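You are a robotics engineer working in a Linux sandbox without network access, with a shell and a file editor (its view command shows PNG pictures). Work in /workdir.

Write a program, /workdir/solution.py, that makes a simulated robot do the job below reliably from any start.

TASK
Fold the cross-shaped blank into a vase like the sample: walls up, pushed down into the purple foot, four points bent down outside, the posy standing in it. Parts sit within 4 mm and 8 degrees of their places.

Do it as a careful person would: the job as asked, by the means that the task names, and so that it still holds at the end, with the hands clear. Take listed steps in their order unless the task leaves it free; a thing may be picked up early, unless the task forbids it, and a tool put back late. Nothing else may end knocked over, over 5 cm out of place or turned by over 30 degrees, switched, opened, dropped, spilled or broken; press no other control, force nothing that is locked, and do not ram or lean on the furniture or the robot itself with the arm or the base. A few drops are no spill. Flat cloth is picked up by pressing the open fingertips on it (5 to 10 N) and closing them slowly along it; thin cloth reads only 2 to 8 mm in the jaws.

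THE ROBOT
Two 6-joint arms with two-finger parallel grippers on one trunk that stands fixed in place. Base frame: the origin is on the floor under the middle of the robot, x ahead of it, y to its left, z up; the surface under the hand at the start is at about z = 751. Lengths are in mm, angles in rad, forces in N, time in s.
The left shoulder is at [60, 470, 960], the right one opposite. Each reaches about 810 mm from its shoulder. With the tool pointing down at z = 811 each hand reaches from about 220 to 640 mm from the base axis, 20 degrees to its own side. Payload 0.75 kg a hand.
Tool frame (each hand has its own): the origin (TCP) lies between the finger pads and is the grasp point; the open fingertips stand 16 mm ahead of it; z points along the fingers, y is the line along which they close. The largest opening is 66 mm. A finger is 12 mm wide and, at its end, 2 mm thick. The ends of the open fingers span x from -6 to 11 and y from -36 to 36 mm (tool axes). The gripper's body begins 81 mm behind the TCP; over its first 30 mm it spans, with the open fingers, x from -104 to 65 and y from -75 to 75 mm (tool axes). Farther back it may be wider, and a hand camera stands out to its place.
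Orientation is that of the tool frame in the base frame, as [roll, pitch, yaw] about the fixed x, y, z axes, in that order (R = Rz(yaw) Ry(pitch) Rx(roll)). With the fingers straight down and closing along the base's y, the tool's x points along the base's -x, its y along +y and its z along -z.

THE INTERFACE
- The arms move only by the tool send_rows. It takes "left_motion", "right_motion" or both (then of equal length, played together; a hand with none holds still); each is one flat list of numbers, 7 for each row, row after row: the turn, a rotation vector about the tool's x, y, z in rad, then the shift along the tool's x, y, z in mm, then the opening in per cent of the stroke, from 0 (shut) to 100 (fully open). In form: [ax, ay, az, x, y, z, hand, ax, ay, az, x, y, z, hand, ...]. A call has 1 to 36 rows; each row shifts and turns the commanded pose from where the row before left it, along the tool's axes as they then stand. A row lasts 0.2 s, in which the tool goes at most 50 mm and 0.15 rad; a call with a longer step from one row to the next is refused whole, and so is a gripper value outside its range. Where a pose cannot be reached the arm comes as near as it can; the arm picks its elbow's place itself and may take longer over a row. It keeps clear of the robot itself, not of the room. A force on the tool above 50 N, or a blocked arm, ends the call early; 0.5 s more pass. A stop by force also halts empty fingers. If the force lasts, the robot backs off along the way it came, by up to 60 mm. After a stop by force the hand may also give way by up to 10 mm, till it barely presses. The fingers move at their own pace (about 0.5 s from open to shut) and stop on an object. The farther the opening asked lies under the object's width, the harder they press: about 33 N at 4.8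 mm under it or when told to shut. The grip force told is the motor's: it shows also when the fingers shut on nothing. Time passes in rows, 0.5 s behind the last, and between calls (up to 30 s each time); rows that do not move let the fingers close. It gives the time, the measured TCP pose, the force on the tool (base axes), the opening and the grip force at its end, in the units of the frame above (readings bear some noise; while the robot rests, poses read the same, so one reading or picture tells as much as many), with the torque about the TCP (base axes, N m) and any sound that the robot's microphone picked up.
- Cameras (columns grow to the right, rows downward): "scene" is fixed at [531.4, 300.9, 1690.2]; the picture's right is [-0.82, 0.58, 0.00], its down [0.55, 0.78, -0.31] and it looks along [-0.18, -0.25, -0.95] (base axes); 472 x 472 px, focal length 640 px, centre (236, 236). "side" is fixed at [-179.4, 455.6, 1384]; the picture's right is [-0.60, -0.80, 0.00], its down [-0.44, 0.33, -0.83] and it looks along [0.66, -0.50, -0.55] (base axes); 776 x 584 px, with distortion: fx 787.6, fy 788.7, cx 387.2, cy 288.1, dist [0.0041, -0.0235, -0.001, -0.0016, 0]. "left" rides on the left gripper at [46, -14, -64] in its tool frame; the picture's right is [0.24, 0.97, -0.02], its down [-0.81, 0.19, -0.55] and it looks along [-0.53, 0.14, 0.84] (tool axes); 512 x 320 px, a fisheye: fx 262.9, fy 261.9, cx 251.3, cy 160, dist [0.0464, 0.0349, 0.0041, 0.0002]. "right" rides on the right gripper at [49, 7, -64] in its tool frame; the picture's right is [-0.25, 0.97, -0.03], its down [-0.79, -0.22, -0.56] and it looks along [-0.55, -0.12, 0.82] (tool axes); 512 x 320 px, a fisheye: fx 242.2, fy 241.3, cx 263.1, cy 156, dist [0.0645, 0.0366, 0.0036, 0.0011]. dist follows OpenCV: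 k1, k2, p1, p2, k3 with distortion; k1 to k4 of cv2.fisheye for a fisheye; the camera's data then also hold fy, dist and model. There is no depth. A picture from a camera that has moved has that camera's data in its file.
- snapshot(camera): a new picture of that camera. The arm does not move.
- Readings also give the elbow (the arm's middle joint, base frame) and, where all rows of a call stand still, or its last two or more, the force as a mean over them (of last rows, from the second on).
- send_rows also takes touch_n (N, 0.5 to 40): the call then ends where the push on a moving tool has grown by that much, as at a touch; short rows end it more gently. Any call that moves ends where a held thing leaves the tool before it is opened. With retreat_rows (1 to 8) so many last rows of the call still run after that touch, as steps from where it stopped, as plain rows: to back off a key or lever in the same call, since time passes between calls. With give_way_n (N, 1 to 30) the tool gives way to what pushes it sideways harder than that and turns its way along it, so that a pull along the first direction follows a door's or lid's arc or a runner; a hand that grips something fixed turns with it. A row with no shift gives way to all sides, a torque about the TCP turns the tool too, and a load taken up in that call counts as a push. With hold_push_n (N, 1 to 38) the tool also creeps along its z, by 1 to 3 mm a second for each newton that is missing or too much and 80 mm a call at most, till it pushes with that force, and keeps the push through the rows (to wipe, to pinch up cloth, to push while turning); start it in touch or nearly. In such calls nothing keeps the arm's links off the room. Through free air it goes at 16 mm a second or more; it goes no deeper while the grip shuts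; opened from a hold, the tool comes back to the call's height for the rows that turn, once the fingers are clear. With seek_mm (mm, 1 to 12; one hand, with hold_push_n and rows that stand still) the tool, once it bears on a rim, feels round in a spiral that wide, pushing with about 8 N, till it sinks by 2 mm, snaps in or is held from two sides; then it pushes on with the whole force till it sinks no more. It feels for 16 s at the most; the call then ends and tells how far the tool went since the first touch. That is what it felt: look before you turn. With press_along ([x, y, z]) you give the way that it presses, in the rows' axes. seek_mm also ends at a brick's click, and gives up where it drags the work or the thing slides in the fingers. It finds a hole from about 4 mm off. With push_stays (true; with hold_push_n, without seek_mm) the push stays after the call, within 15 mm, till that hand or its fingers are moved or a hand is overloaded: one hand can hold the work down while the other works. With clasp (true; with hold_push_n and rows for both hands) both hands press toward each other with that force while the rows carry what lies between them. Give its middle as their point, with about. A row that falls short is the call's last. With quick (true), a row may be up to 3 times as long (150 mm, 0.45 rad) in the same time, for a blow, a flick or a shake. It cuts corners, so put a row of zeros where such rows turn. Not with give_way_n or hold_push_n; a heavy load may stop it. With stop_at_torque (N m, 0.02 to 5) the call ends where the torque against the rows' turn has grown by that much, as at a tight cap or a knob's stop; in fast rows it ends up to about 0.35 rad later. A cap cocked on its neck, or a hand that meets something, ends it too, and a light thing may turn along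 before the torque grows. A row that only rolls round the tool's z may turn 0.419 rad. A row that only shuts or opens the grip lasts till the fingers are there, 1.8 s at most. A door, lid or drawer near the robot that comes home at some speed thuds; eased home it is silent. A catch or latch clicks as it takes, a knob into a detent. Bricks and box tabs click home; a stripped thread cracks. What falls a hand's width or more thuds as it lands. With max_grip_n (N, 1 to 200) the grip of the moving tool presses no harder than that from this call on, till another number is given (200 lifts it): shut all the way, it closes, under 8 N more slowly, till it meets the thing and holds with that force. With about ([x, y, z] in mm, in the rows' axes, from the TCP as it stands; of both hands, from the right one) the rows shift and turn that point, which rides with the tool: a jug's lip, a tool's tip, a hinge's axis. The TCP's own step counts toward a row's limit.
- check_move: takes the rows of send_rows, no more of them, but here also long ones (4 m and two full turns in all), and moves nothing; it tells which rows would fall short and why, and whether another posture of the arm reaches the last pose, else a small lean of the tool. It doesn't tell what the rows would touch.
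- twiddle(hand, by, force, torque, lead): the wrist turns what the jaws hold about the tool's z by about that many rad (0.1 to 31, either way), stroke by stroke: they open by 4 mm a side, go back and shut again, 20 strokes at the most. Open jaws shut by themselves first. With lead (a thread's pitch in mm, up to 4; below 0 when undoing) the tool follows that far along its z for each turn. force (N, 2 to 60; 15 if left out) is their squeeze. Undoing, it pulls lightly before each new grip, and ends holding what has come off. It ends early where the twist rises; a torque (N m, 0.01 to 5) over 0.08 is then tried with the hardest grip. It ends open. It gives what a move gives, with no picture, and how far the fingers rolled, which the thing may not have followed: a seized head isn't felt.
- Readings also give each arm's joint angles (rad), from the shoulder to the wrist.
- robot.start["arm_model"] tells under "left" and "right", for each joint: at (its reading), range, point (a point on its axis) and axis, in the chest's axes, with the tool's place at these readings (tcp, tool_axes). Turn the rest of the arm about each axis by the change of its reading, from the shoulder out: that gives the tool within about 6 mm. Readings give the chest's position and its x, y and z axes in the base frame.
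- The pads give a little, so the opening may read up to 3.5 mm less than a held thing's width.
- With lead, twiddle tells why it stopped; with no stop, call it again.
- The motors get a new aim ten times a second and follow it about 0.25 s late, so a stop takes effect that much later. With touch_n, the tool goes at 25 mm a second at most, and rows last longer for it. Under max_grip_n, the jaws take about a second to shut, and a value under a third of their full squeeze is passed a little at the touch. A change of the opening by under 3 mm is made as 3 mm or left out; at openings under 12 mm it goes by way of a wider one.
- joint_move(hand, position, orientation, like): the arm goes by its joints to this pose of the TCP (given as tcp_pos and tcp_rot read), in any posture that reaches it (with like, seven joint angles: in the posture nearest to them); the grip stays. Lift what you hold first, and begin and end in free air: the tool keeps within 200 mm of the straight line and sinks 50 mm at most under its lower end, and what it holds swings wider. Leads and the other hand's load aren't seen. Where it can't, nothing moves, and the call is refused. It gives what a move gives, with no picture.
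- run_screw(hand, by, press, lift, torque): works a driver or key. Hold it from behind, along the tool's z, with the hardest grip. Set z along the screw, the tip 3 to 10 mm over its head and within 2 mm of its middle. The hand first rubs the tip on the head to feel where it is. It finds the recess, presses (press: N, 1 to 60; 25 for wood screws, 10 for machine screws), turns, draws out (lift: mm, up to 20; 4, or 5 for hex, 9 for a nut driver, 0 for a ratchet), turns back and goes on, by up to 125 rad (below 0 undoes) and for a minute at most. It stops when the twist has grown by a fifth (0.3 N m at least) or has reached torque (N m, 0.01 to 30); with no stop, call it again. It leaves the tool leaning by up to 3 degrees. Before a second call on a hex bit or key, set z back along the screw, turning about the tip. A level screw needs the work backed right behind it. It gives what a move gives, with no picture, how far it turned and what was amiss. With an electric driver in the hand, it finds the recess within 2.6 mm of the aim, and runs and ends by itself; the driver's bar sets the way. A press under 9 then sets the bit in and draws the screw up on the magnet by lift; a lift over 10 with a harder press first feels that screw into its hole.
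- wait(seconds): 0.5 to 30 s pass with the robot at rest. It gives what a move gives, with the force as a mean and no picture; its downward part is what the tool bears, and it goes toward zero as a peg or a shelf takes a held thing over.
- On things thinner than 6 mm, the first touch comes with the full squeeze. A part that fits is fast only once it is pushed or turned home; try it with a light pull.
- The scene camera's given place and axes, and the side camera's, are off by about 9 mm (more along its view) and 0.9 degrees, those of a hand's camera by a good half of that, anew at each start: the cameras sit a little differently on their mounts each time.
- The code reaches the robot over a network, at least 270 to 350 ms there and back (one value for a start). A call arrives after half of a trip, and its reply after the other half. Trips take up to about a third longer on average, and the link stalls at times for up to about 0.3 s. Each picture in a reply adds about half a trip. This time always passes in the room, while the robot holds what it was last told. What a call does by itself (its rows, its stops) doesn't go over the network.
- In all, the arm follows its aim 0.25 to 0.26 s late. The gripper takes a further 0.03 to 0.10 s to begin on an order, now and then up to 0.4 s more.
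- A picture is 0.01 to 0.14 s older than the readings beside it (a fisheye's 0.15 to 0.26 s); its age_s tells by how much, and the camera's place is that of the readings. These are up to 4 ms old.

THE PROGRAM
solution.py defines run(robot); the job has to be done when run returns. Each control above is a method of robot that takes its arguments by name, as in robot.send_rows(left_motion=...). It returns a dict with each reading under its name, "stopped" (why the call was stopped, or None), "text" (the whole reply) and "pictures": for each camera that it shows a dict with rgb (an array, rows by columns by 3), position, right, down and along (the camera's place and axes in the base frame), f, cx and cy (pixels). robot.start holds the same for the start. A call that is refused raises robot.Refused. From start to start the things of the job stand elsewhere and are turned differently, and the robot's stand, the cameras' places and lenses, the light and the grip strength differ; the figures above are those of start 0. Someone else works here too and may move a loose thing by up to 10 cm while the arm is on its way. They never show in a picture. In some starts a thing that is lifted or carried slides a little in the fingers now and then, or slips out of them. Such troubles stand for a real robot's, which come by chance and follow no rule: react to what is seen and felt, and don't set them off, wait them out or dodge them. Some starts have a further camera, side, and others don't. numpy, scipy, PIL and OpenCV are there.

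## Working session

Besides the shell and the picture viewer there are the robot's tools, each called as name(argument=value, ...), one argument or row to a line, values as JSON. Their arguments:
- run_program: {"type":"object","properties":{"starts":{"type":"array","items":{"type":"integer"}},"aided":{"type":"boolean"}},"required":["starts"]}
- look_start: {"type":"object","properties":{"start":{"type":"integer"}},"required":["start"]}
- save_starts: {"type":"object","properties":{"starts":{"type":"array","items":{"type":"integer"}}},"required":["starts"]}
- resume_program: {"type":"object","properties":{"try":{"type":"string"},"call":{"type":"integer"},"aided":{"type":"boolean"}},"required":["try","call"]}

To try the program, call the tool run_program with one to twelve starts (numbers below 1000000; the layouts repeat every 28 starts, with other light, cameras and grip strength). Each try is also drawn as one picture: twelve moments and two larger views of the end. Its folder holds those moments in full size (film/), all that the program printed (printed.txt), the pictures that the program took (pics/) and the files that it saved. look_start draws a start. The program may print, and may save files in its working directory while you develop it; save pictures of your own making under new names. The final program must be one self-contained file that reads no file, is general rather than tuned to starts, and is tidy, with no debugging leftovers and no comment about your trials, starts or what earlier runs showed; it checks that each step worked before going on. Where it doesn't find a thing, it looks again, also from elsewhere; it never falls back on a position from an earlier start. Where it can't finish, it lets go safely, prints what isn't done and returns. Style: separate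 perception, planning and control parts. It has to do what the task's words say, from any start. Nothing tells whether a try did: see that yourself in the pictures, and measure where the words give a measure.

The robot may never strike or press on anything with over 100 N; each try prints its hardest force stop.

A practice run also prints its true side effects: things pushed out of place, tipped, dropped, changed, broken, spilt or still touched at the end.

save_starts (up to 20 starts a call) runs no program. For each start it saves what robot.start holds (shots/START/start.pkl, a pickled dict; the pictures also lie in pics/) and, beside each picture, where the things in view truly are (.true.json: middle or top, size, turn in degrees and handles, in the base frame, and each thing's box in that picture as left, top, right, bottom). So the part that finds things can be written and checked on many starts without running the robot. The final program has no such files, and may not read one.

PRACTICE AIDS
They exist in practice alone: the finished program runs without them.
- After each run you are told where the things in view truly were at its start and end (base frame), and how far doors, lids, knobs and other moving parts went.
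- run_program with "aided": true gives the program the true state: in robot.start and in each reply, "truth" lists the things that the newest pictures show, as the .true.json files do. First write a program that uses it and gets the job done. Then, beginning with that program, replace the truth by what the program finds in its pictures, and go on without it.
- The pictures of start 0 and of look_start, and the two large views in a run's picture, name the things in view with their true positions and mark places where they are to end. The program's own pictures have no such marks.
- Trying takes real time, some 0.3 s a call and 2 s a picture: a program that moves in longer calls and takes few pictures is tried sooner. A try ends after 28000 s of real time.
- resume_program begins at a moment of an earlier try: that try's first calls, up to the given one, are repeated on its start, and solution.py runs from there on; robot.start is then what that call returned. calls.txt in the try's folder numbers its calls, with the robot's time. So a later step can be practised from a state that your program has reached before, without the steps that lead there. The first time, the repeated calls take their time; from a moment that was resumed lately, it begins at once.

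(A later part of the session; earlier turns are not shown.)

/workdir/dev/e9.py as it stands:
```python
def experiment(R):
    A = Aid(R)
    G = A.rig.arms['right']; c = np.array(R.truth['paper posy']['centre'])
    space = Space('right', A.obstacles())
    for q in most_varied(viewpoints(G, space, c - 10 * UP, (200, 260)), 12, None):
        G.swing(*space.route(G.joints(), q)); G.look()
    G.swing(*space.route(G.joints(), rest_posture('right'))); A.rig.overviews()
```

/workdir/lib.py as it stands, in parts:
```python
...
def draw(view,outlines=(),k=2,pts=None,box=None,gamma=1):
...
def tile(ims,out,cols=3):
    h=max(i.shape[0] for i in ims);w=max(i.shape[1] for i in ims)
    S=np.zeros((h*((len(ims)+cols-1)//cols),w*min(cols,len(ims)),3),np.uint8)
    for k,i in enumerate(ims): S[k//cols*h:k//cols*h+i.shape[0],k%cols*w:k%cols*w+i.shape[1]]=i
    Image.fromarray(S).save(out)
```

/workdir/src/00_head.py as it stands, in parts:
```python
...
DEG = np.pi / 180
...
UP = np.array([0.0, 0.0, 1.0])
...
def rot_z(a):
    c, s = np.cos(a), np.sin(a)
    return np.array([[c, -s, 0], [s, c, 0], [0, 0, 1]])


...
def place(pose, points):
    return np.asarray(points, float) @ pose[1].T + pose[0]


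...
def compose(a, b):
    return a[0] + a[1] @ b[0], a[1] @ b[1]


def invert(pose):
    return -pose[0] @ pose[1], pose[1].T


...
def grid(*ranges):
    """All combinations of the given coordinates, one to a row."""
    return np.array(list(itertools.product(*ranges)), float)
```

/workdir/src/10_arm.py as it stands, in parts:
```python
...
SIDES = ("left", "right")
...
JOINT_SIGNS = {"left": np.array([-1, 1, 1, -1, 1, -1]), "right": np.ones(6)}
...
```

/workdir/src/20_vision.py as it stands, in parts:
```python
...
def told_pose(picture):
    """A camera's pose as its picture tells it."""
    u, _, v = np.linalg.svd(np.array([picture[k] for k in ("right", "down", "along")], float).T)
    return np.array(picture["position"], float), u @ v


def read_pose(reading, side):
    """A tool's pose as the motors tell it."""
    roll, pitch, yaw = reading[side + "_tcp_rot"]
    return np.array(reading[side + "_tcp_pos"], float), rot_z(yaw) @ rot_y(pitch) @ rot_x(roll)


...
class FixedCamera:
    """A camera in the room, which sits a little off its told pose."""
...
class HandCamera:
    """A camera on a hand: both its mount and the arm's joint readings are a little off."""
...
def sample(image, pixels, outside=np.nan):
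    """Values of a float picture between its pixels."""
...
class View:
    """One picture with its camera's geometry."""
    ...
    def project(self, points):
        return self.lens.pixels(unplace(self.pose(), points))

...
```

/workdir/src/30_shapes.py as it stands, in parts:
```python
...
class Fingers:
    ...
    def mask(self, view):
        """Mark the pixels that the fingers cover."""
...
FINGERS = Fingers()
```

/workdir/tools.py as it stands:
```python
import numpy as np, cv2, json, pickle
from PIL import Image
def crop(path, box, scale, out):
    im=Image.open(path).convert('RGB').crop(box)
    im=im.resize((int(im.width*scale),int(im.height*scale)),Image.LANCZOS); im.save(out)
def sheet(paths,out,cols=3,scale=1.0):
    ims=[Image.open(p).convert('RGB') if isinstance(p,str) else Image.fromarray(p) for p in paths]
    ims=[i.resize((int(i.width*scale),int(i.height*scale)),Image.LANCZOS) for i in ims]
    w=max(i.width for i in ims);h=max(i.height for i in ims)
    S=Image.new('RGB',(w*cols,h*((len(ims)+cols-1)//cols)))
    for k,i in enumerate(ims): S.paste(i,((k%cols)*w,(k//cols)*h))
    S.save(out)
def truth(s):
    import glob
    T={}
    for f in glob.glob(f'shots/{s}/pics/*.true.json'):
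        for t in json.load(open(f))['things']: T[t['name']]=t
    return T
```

```bash
cd /workdir && cat >> lib.py <<'E'
import re
def load(run):
    run=glob.glob(f'/workdir/runs/{run}*')[0];return pickle.load(open(run+'/log.pkl','rb')),run
def views_of(run,which=None,cal=None):
    """calibrated hand views of a run: {call: view}, each with .truth"""
    d,path=load(run);txt=open((load(cal)[1] if cal else path)+'/notes.txt').read();C=eval(re.findall(r'CAL (.*)',txt)[-1])
    cams={};st=d[0][2];T={};V={};last=st
    for s in SIDES:
        cams[s]=HandCamera(s,compose(invert(read_pose(st,s)),told_pose(st['pictures'][s])))
        cams[s].joint_error.value[:],cams[s].error.value[:]=C[s]
    for s in ('scene','side'):
        cams[s]=FixedCamera(s)
        if s in C: cams[s].error.value[:]=C[s]
    for i,(n,k,r) in enumerate(d):
        T={**T,**{t['name']:t for t in (r.get('truth') or [])}}
        if 'left_joint angles' in r: last=r
        if n=='snapshot' and (which is None or i in which):
            s=k['camera'];p=r['pictures'][s]
            if s in SIDES:
                v=View(cams[s],p,np.delete(last[s+'_joint angles'],2)*JOINT_SIGNS[s],last[s+'_finger_gap']);FINGERS.mask(v)
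            else: v=View(cams[s],p)
            v.truth=T;v.raw=p['rgb'];V[i]=v
    return V
def around(v,im,c,half,k):
    u=(v.project(np.array(c,float))*k).astype(int);h=int(half*k)
    u=np.clip(u,0,im.shape[1::-1]);return np.ascontiguousarray(np.pad(im,((h,h),(h,h),(0,0)))[u[1]:u[1]+2*h,u[0]:u[0]+2*h])
E
cat > t.py <<'E'
from lib import *
V=views_of('021_start0');ims=[]
for i,v in list(V.items())[13:-2]:
    c=v.truth['paper posy']['centre'];im=around(v,draw(v,k=1.6),c,115,1.6);cv2.putText(im,str(i),(4,16),0,.5,(255,255,0),1);ims.append(im)
tile(ims,'v/a.png',4)
E
python t.py
```

```text
(no output)
```

View /workdir/v/a.png

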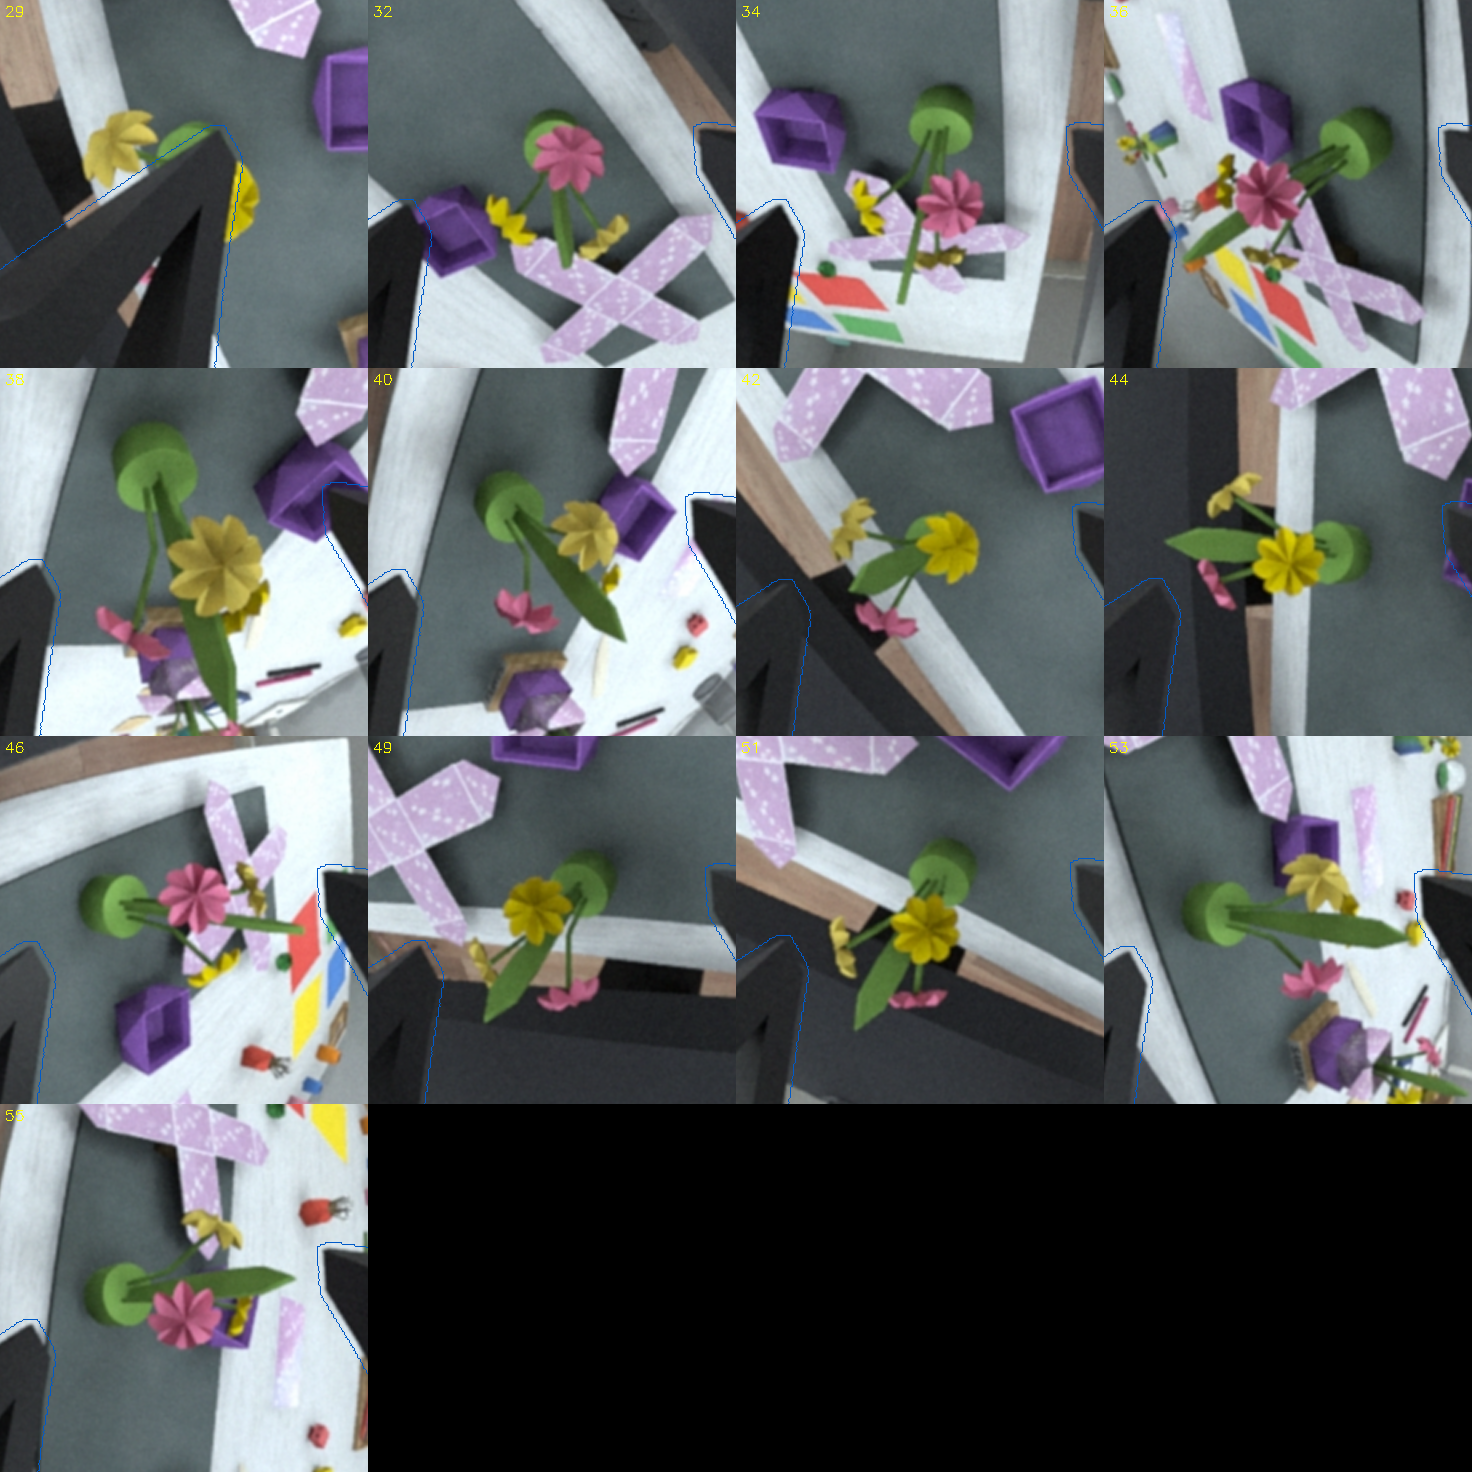

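```bash
cd /workdir && cat > t.py <<'E'
from lib import *
V=views_of('021_start0');vs=list(V.values())[14:-2]
P=(np.array([302,-39,759.]),rot_z(68*DEG))
xs=np.arange(-70,70.1,1.);zs=np.arange(0,180,1.)
G=np.stack(np.meshgrid(xs,xs,zs,indexing='ij'),-1).reshape(-1,3);W=place(P,G)
for v in vs:
    r,g,b=np.moveaxis(np.log(v.rgb+12),2,0)
    v.maps['pink']=((r-g>.35)&(b-g>-.05)&(r-b>.15)).astype(np.float32)
    v.maps['yellow']=((g-b>.4)&(r-g>-.05)&(r-g<.3)).astype(np.float32)
    v.maps['any']=cv2.morphologyEx(np.maximum(np.maximum(v.maps['pink'],v.maps['yellow']),v.maps['green']),cv2.MORPH_CLOSE,np.ones((3,3)))
S={m:0 for m in ('any','pink','yellow','green')};N=0
for v in vs:
    u=v.project(W);ok=sample(v.clear,u,0)>.5;N=N+ok
    for m in S: S[m]=S[m]+np.where(ok,sample(v.maps[m],u,0),0)
occ=(S['any']>N-1.7)&(N>6)
col=np.array([S[m]/np.maximum(N,1) for m in ('pink','green','yellow')]).argmax(0)
O=occ.reshape(len(xs),len(xs),len(zs));C=col.reshape(O.shape)
ims=[]
for ax in range(3):
    im=np.dstack([((O&(C==k)).sum(ax)*25+60*(O&(C==k)).any(ax)).clip(0,255) for k in range(3)]).astype(np.uint8)
    im=cv2.resize(np.ascontiguousarray(im.transpose(1,0,2)[::-1]),None,fx=3,fy=3,interpolation=0);ims.append(im)
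tile(ims,'v/a.png',3)
from scipy import ndimage as ni
for k in (0,2):
    L,n=ni.label(O&(C==k))
    for j in range(1,n+1):
        p=G[(L==j).ravel()]
        if len(p)>500: print(k,len(p),p.mean(0),p.min(0),p.max(0),np.linalg.eigh(np.cov(p.T))[1][:,0],np.sqrt(np.linalg.eigh(np.cov(p.T))[0]))
for z in (2,10,20,28,32,50,80,100,120,130,140,145,150,155,160,165,170,172):
    p=G[occ&(col==1)&(G[:,2]==z)]
    if len(p):print(z,len(p),p.mean(0)[:2],p.min(0)[:2],p.max(0)[:2])
V=views_of('021_start27');ims=[]
for i,v in list(V.items())[14::2]:
    c=v.truth['paper posy']['centre'];im=around(v,draw(v,k=1.4),c,125,1.4);cv2.putText(im,str(i),(4,16),0,.5,(255,255,0),1);ims.append(im)
print(v.truth['paper posy'])
tile(ims,'v/b.png',4)
E
python t.py
```

```text
0 6663 [-29.55  22.83 119.85] [-42.   5. 104.] [-15.  38. 134.] [ 0.71 -0.35 -0.61] [2.61 7.61 7.79]
0 817 [-3.38  4.64 91.83] [-8.  0. 82.] [  3.  13. 109.] [ 0.96 -0.03  0.26] [1.74 3.02 6.33]
2 7863 [  1.61 -27.64 112.74] [-18. -41.  91.] [ 19. -14. 131.] [ 0.18 -0.76  0.62] [ 2.96  7.75 10.21]
2 1118 [ -2.42 -10.65  84.14] [-10. -18.  69.] [ 5. -3. 96.] [0.59 0.74 0.31] [1.39 4.1  5.96]
2 1429 [ 3.03  2.5  88.83] [-7. -3. 71.] [ 12.  11. 106.] [ 0.64  0.72 -0.27] [2.42 3.5  7.83]
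2 3569 [ 29.13  22.36 120.52] [ 14.   7. 109.] [ 42.  36. 133.] [-0.58 -0.42 -0.7 ] [1.63 6.7  7.96]
2 1161 [0.31 5.12] [-20. -12.] [21. 23.]
10 1573 [0.29 5.02] [-23. -17.] [23. 27.]
20 1829 [0.3  3.92] [-23. -21.] [23. 28.]
28 1837 [-0.16  4.24] [-24. -20.] [23. 29.]
32 1757 [-0.66  4.46] [-23. -19.] [23. 29.]
50 727 [-3.31  5.76] [-17.  -9.] [17. 25.]
80 147 [ 1.3  10.76] [-10.   0.] [12. 22.]
100 136 [0.76 5.51] [-7. -2.] [ 7. 15.]
120 71 [0.49 4.52] [-6.  1.] [7. 9.]
130 93 [-0.11  4.11] [-7.  1.] [8. 8.]
140 93 [0.03 4.85] [-7.  1.] [7. 9.]
145 97 [0.01 4.6 ] [-7.  1.] [7. 9.]
150 82 [-0.01  4.77] [-6.  1.] [7. 9.]
155 46 [-0.04  4.59] [-5.  2.] [5. 7.]
160 29 [-0.07  4.83] [-3.  3.] [4. 7.]
165 12 [0.08 4.42] [-1.  3.] [2. 6.]
{'name': 'paper posy', 'centre': [579.0, -73.0, 782.0], 'size': [86.0, 80.0, 172.0], 'yaw': 83.0, 'tilt': 84, 'foot_top_z': [716.0, 848.0]}
```

View /workdir/v/a.png

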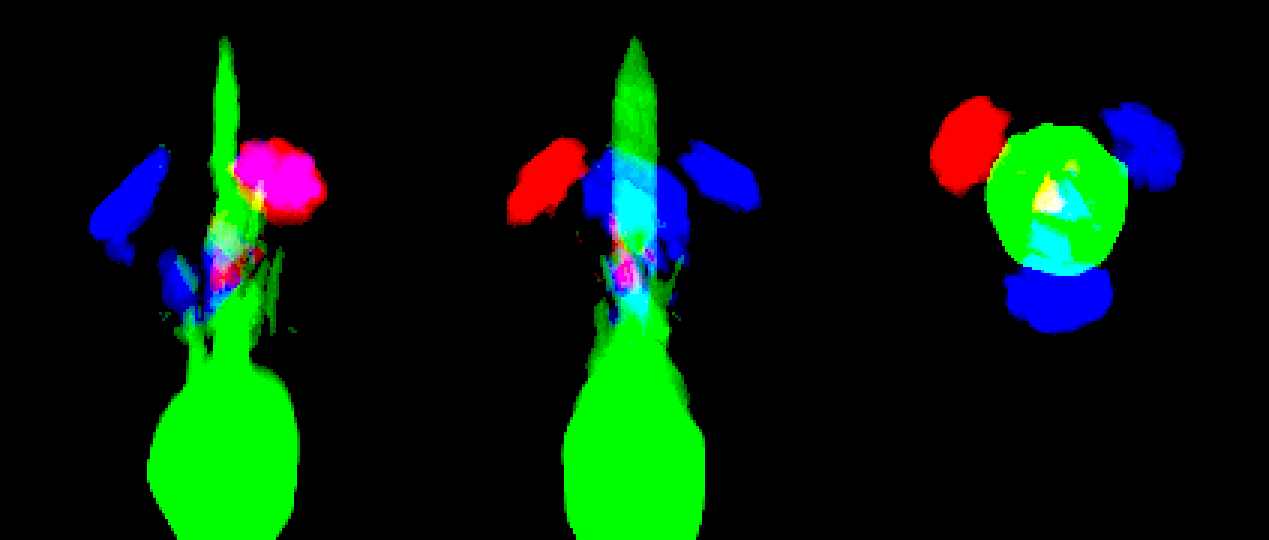

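View /workdir/v/b.png

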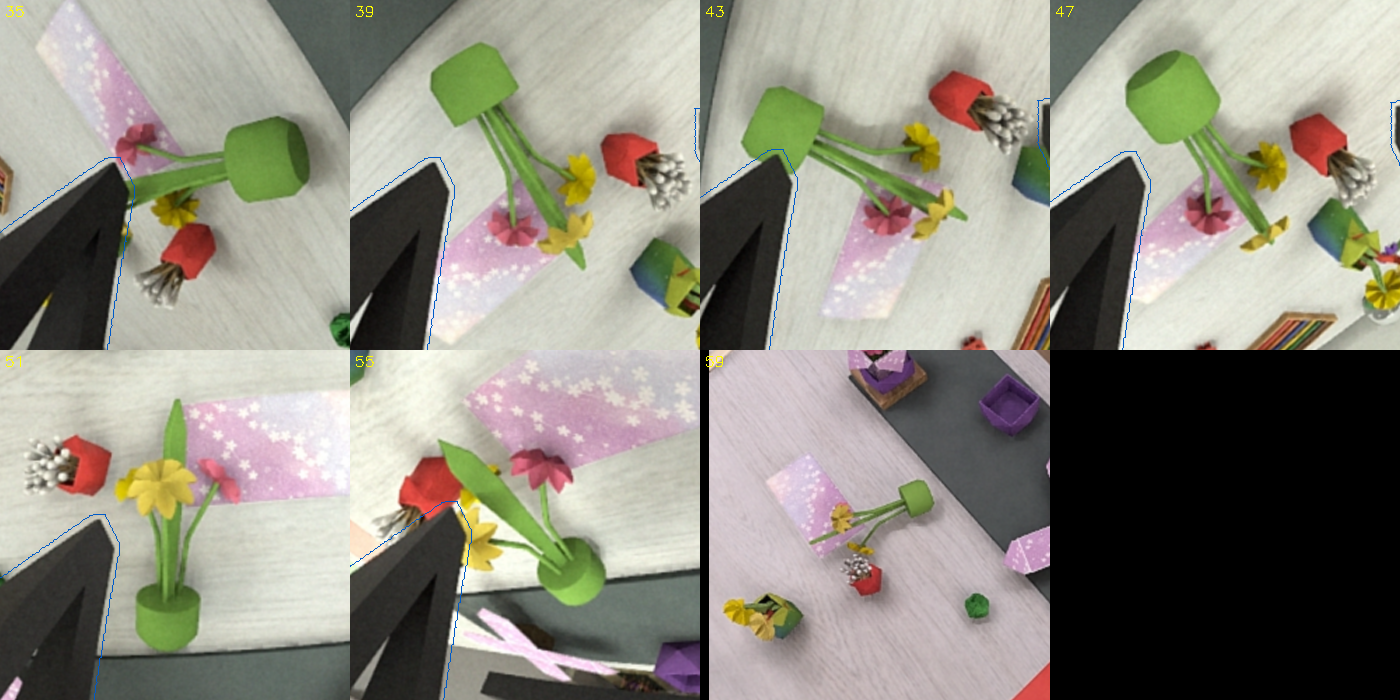

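```bash
cd /workdir && cat > t.py <<'E'
from lib import *
from tools import truth
def tones(rgb):
    logs = np.log(cv2.GaussianBlur(rgb, (0, 0), 0.8) + 12)
    tones = np.dstack([logs.mean(2), (logs[..., 0] + logs[..., 2]) / 2 - logs[..., 1], logs[..., 2] - logs[..., 0]])
    some = tones[::3, ::3].reshape(-1, 3)
    grey = some[(np.abs(some[:, 1]) < 0.11) & (np.abs(some[:, 2]) < 0.3)]
    white = np.median(grey[grey[:, 0] > np.percentile(grey[:, 0], 95) - 0.3], axis=0)
    return tones-white
D={k:[] for k in ('pink','y1','y2','leaf')};pos=[]
for s in list(range(27))+[28,29,45,1001,500027]:
    if s==17: continue
    st=pickle.load(open(f'shots/{s}/start.pkl','rb'));t=truth(s).get('paper posy')
    pos.append(list(st['pictures']['scene']['position'])+[st['pictures']['scene']['f']]+list(st['pictures']['side']['position']))
    if not t or t['tilt']>2: continue
    P=(np.array([*t['centre'][:2],t['foot_top_z'][0]]),rot_z(t['yaw']*DEG))
    for c in ('scene','side'):
        v=View(FixedCamera(c),st['pictures'][c]);T=tones(v.rgb)
        for k,p in zip(D,[(-29.5,22.8,120),(1.6,-27.6,113),(29,22.4,120.5),(0,4.6,20)]):
            u=v.project(place(P,p))+grid(range(-12,13,2),range(-12,13,2));x=sample(T,u);x=x[~np.isnan(x[:,0])]
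            if not len(x): continue
            key={'pink':x[:,1]-.5*x[:,2],'y1':-x[:,2],'y2':-x[:,2],'leaf':-x[:,1]+.4*x[:,2]}[k]
            D[k].append(np.median(x[np.argsort(-key)[:20]],0))
for k,x in D.items(): print(k,len(x),np.percentile(x,[15,30,50,70,90],axis=0).T.round(2).tolist())
print(np.min(pos,0),np.max(pos,0))
V=views_of('020_start7',cal='016_start7');ims=[]
H=[(i,v) for i,v in V.items() if v.camera.name=='right'];print([i for i,v in H])
for i,v in [H[k] for k in (0,2,3,5,7,9)]:
    c=v.truth['purple vase foot']['centre']+20*UP;T=tones(v.rgb)
    m=np.dstack([v.maps['lilac'],v.maps['table'],v.maps['purple']])*255
    for im in (v.rgb,m,np.dstack([np.clip(T[...,1]*600+80,0,255)]*3)):
        ims.append(around(v,cv2.resize(im.astype(np.uint8),None,fx=1.2,fy=1.2),c,105,1.2))
tile(ims,'v/a.png',6)
E
python t.py
```

```text
pink 62 [[-0.67, -0.61, -0.55, -0.46, -0.37], [0.36, 0.38, 0.41, 0.44, 0.49], [-0.48, -0.44, -0.4, -0.37, -0.34]]
y1 62 [[-1.05, -1.02, -0.9, -0.76, -0.6], [-1.12, -0.98, -0.84, -0.72, -0.48], [-2.48, -2.27, -2.01, -1.68, -1.17]]
y2 62 [[-0.81, -0.69, -0.6, -0.52, -0.34], [-0.38, -0.34, -0.29, -0.25, -0.2], [-1.01, -0.92, -0.81, -0.73, -0.56]]
leaf 62 [[-1.06, -0.94, -0.86, -0.78, -0.67], [-0.52, -0.51, -0.46, -0.45, -0.42], [-0.48, -0.44, -0.41, -0.39, -0.34]]
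[  67.2 -337.7 1497.5  467.6 -488.1 -149.5 1327.2] [ 763.8  454.8 2063.4  648.4 1096.8  601.4 1776.2]Traceback (most recent call last):
  File "/workdir/t.py", line 26, in <module>
    V=views_of('020_start7',cal='016_start7');ims=[]
  File "/workdir/lib.py", line 30, in views_of
    cams[s]=HandCamera(s,compose(invert(read_pose(st,s)),told_pose(st['pictures'][s])))
                                                                   ~~~~~~~~~~~~~~^^^
KeyError: 'left'
```

View /workdir/v/a.png

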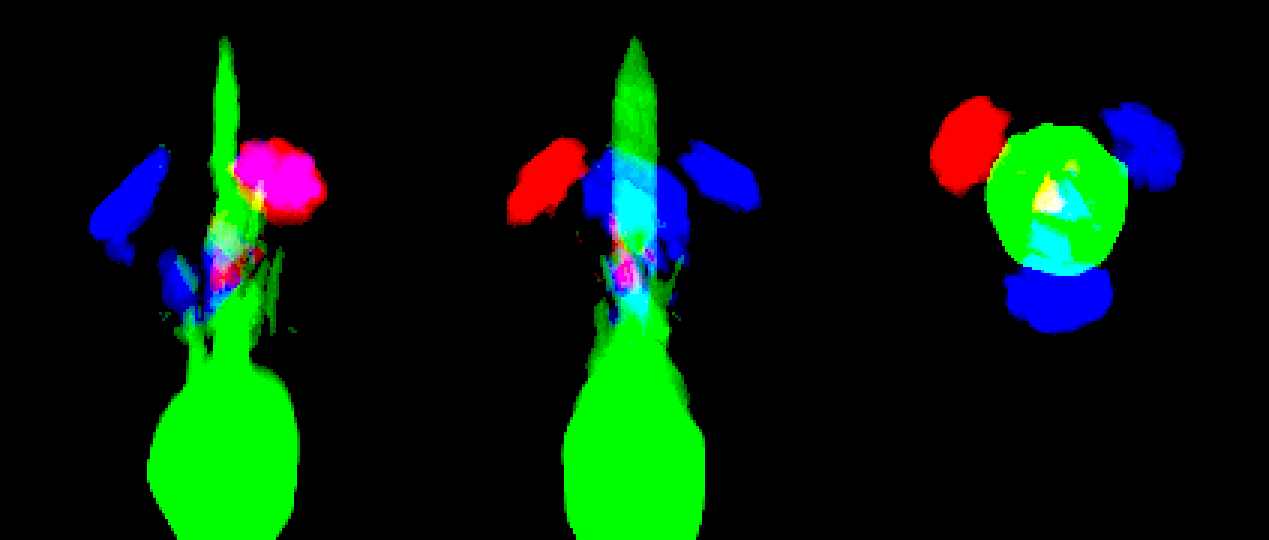

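```bash
cd /workdir && sed -i "s/cams={};st=d\[0\]\[2\];T={};V={};last=st/cams={};st=(load(cal)[0] if cal else d)[0][2];T={};V={};last=d[0][2]/" lib.py && python t.py | tail -1
```

```text
[2, 9, 62, 65, 116, 196, 198, 200, 203, 205, 207]
```

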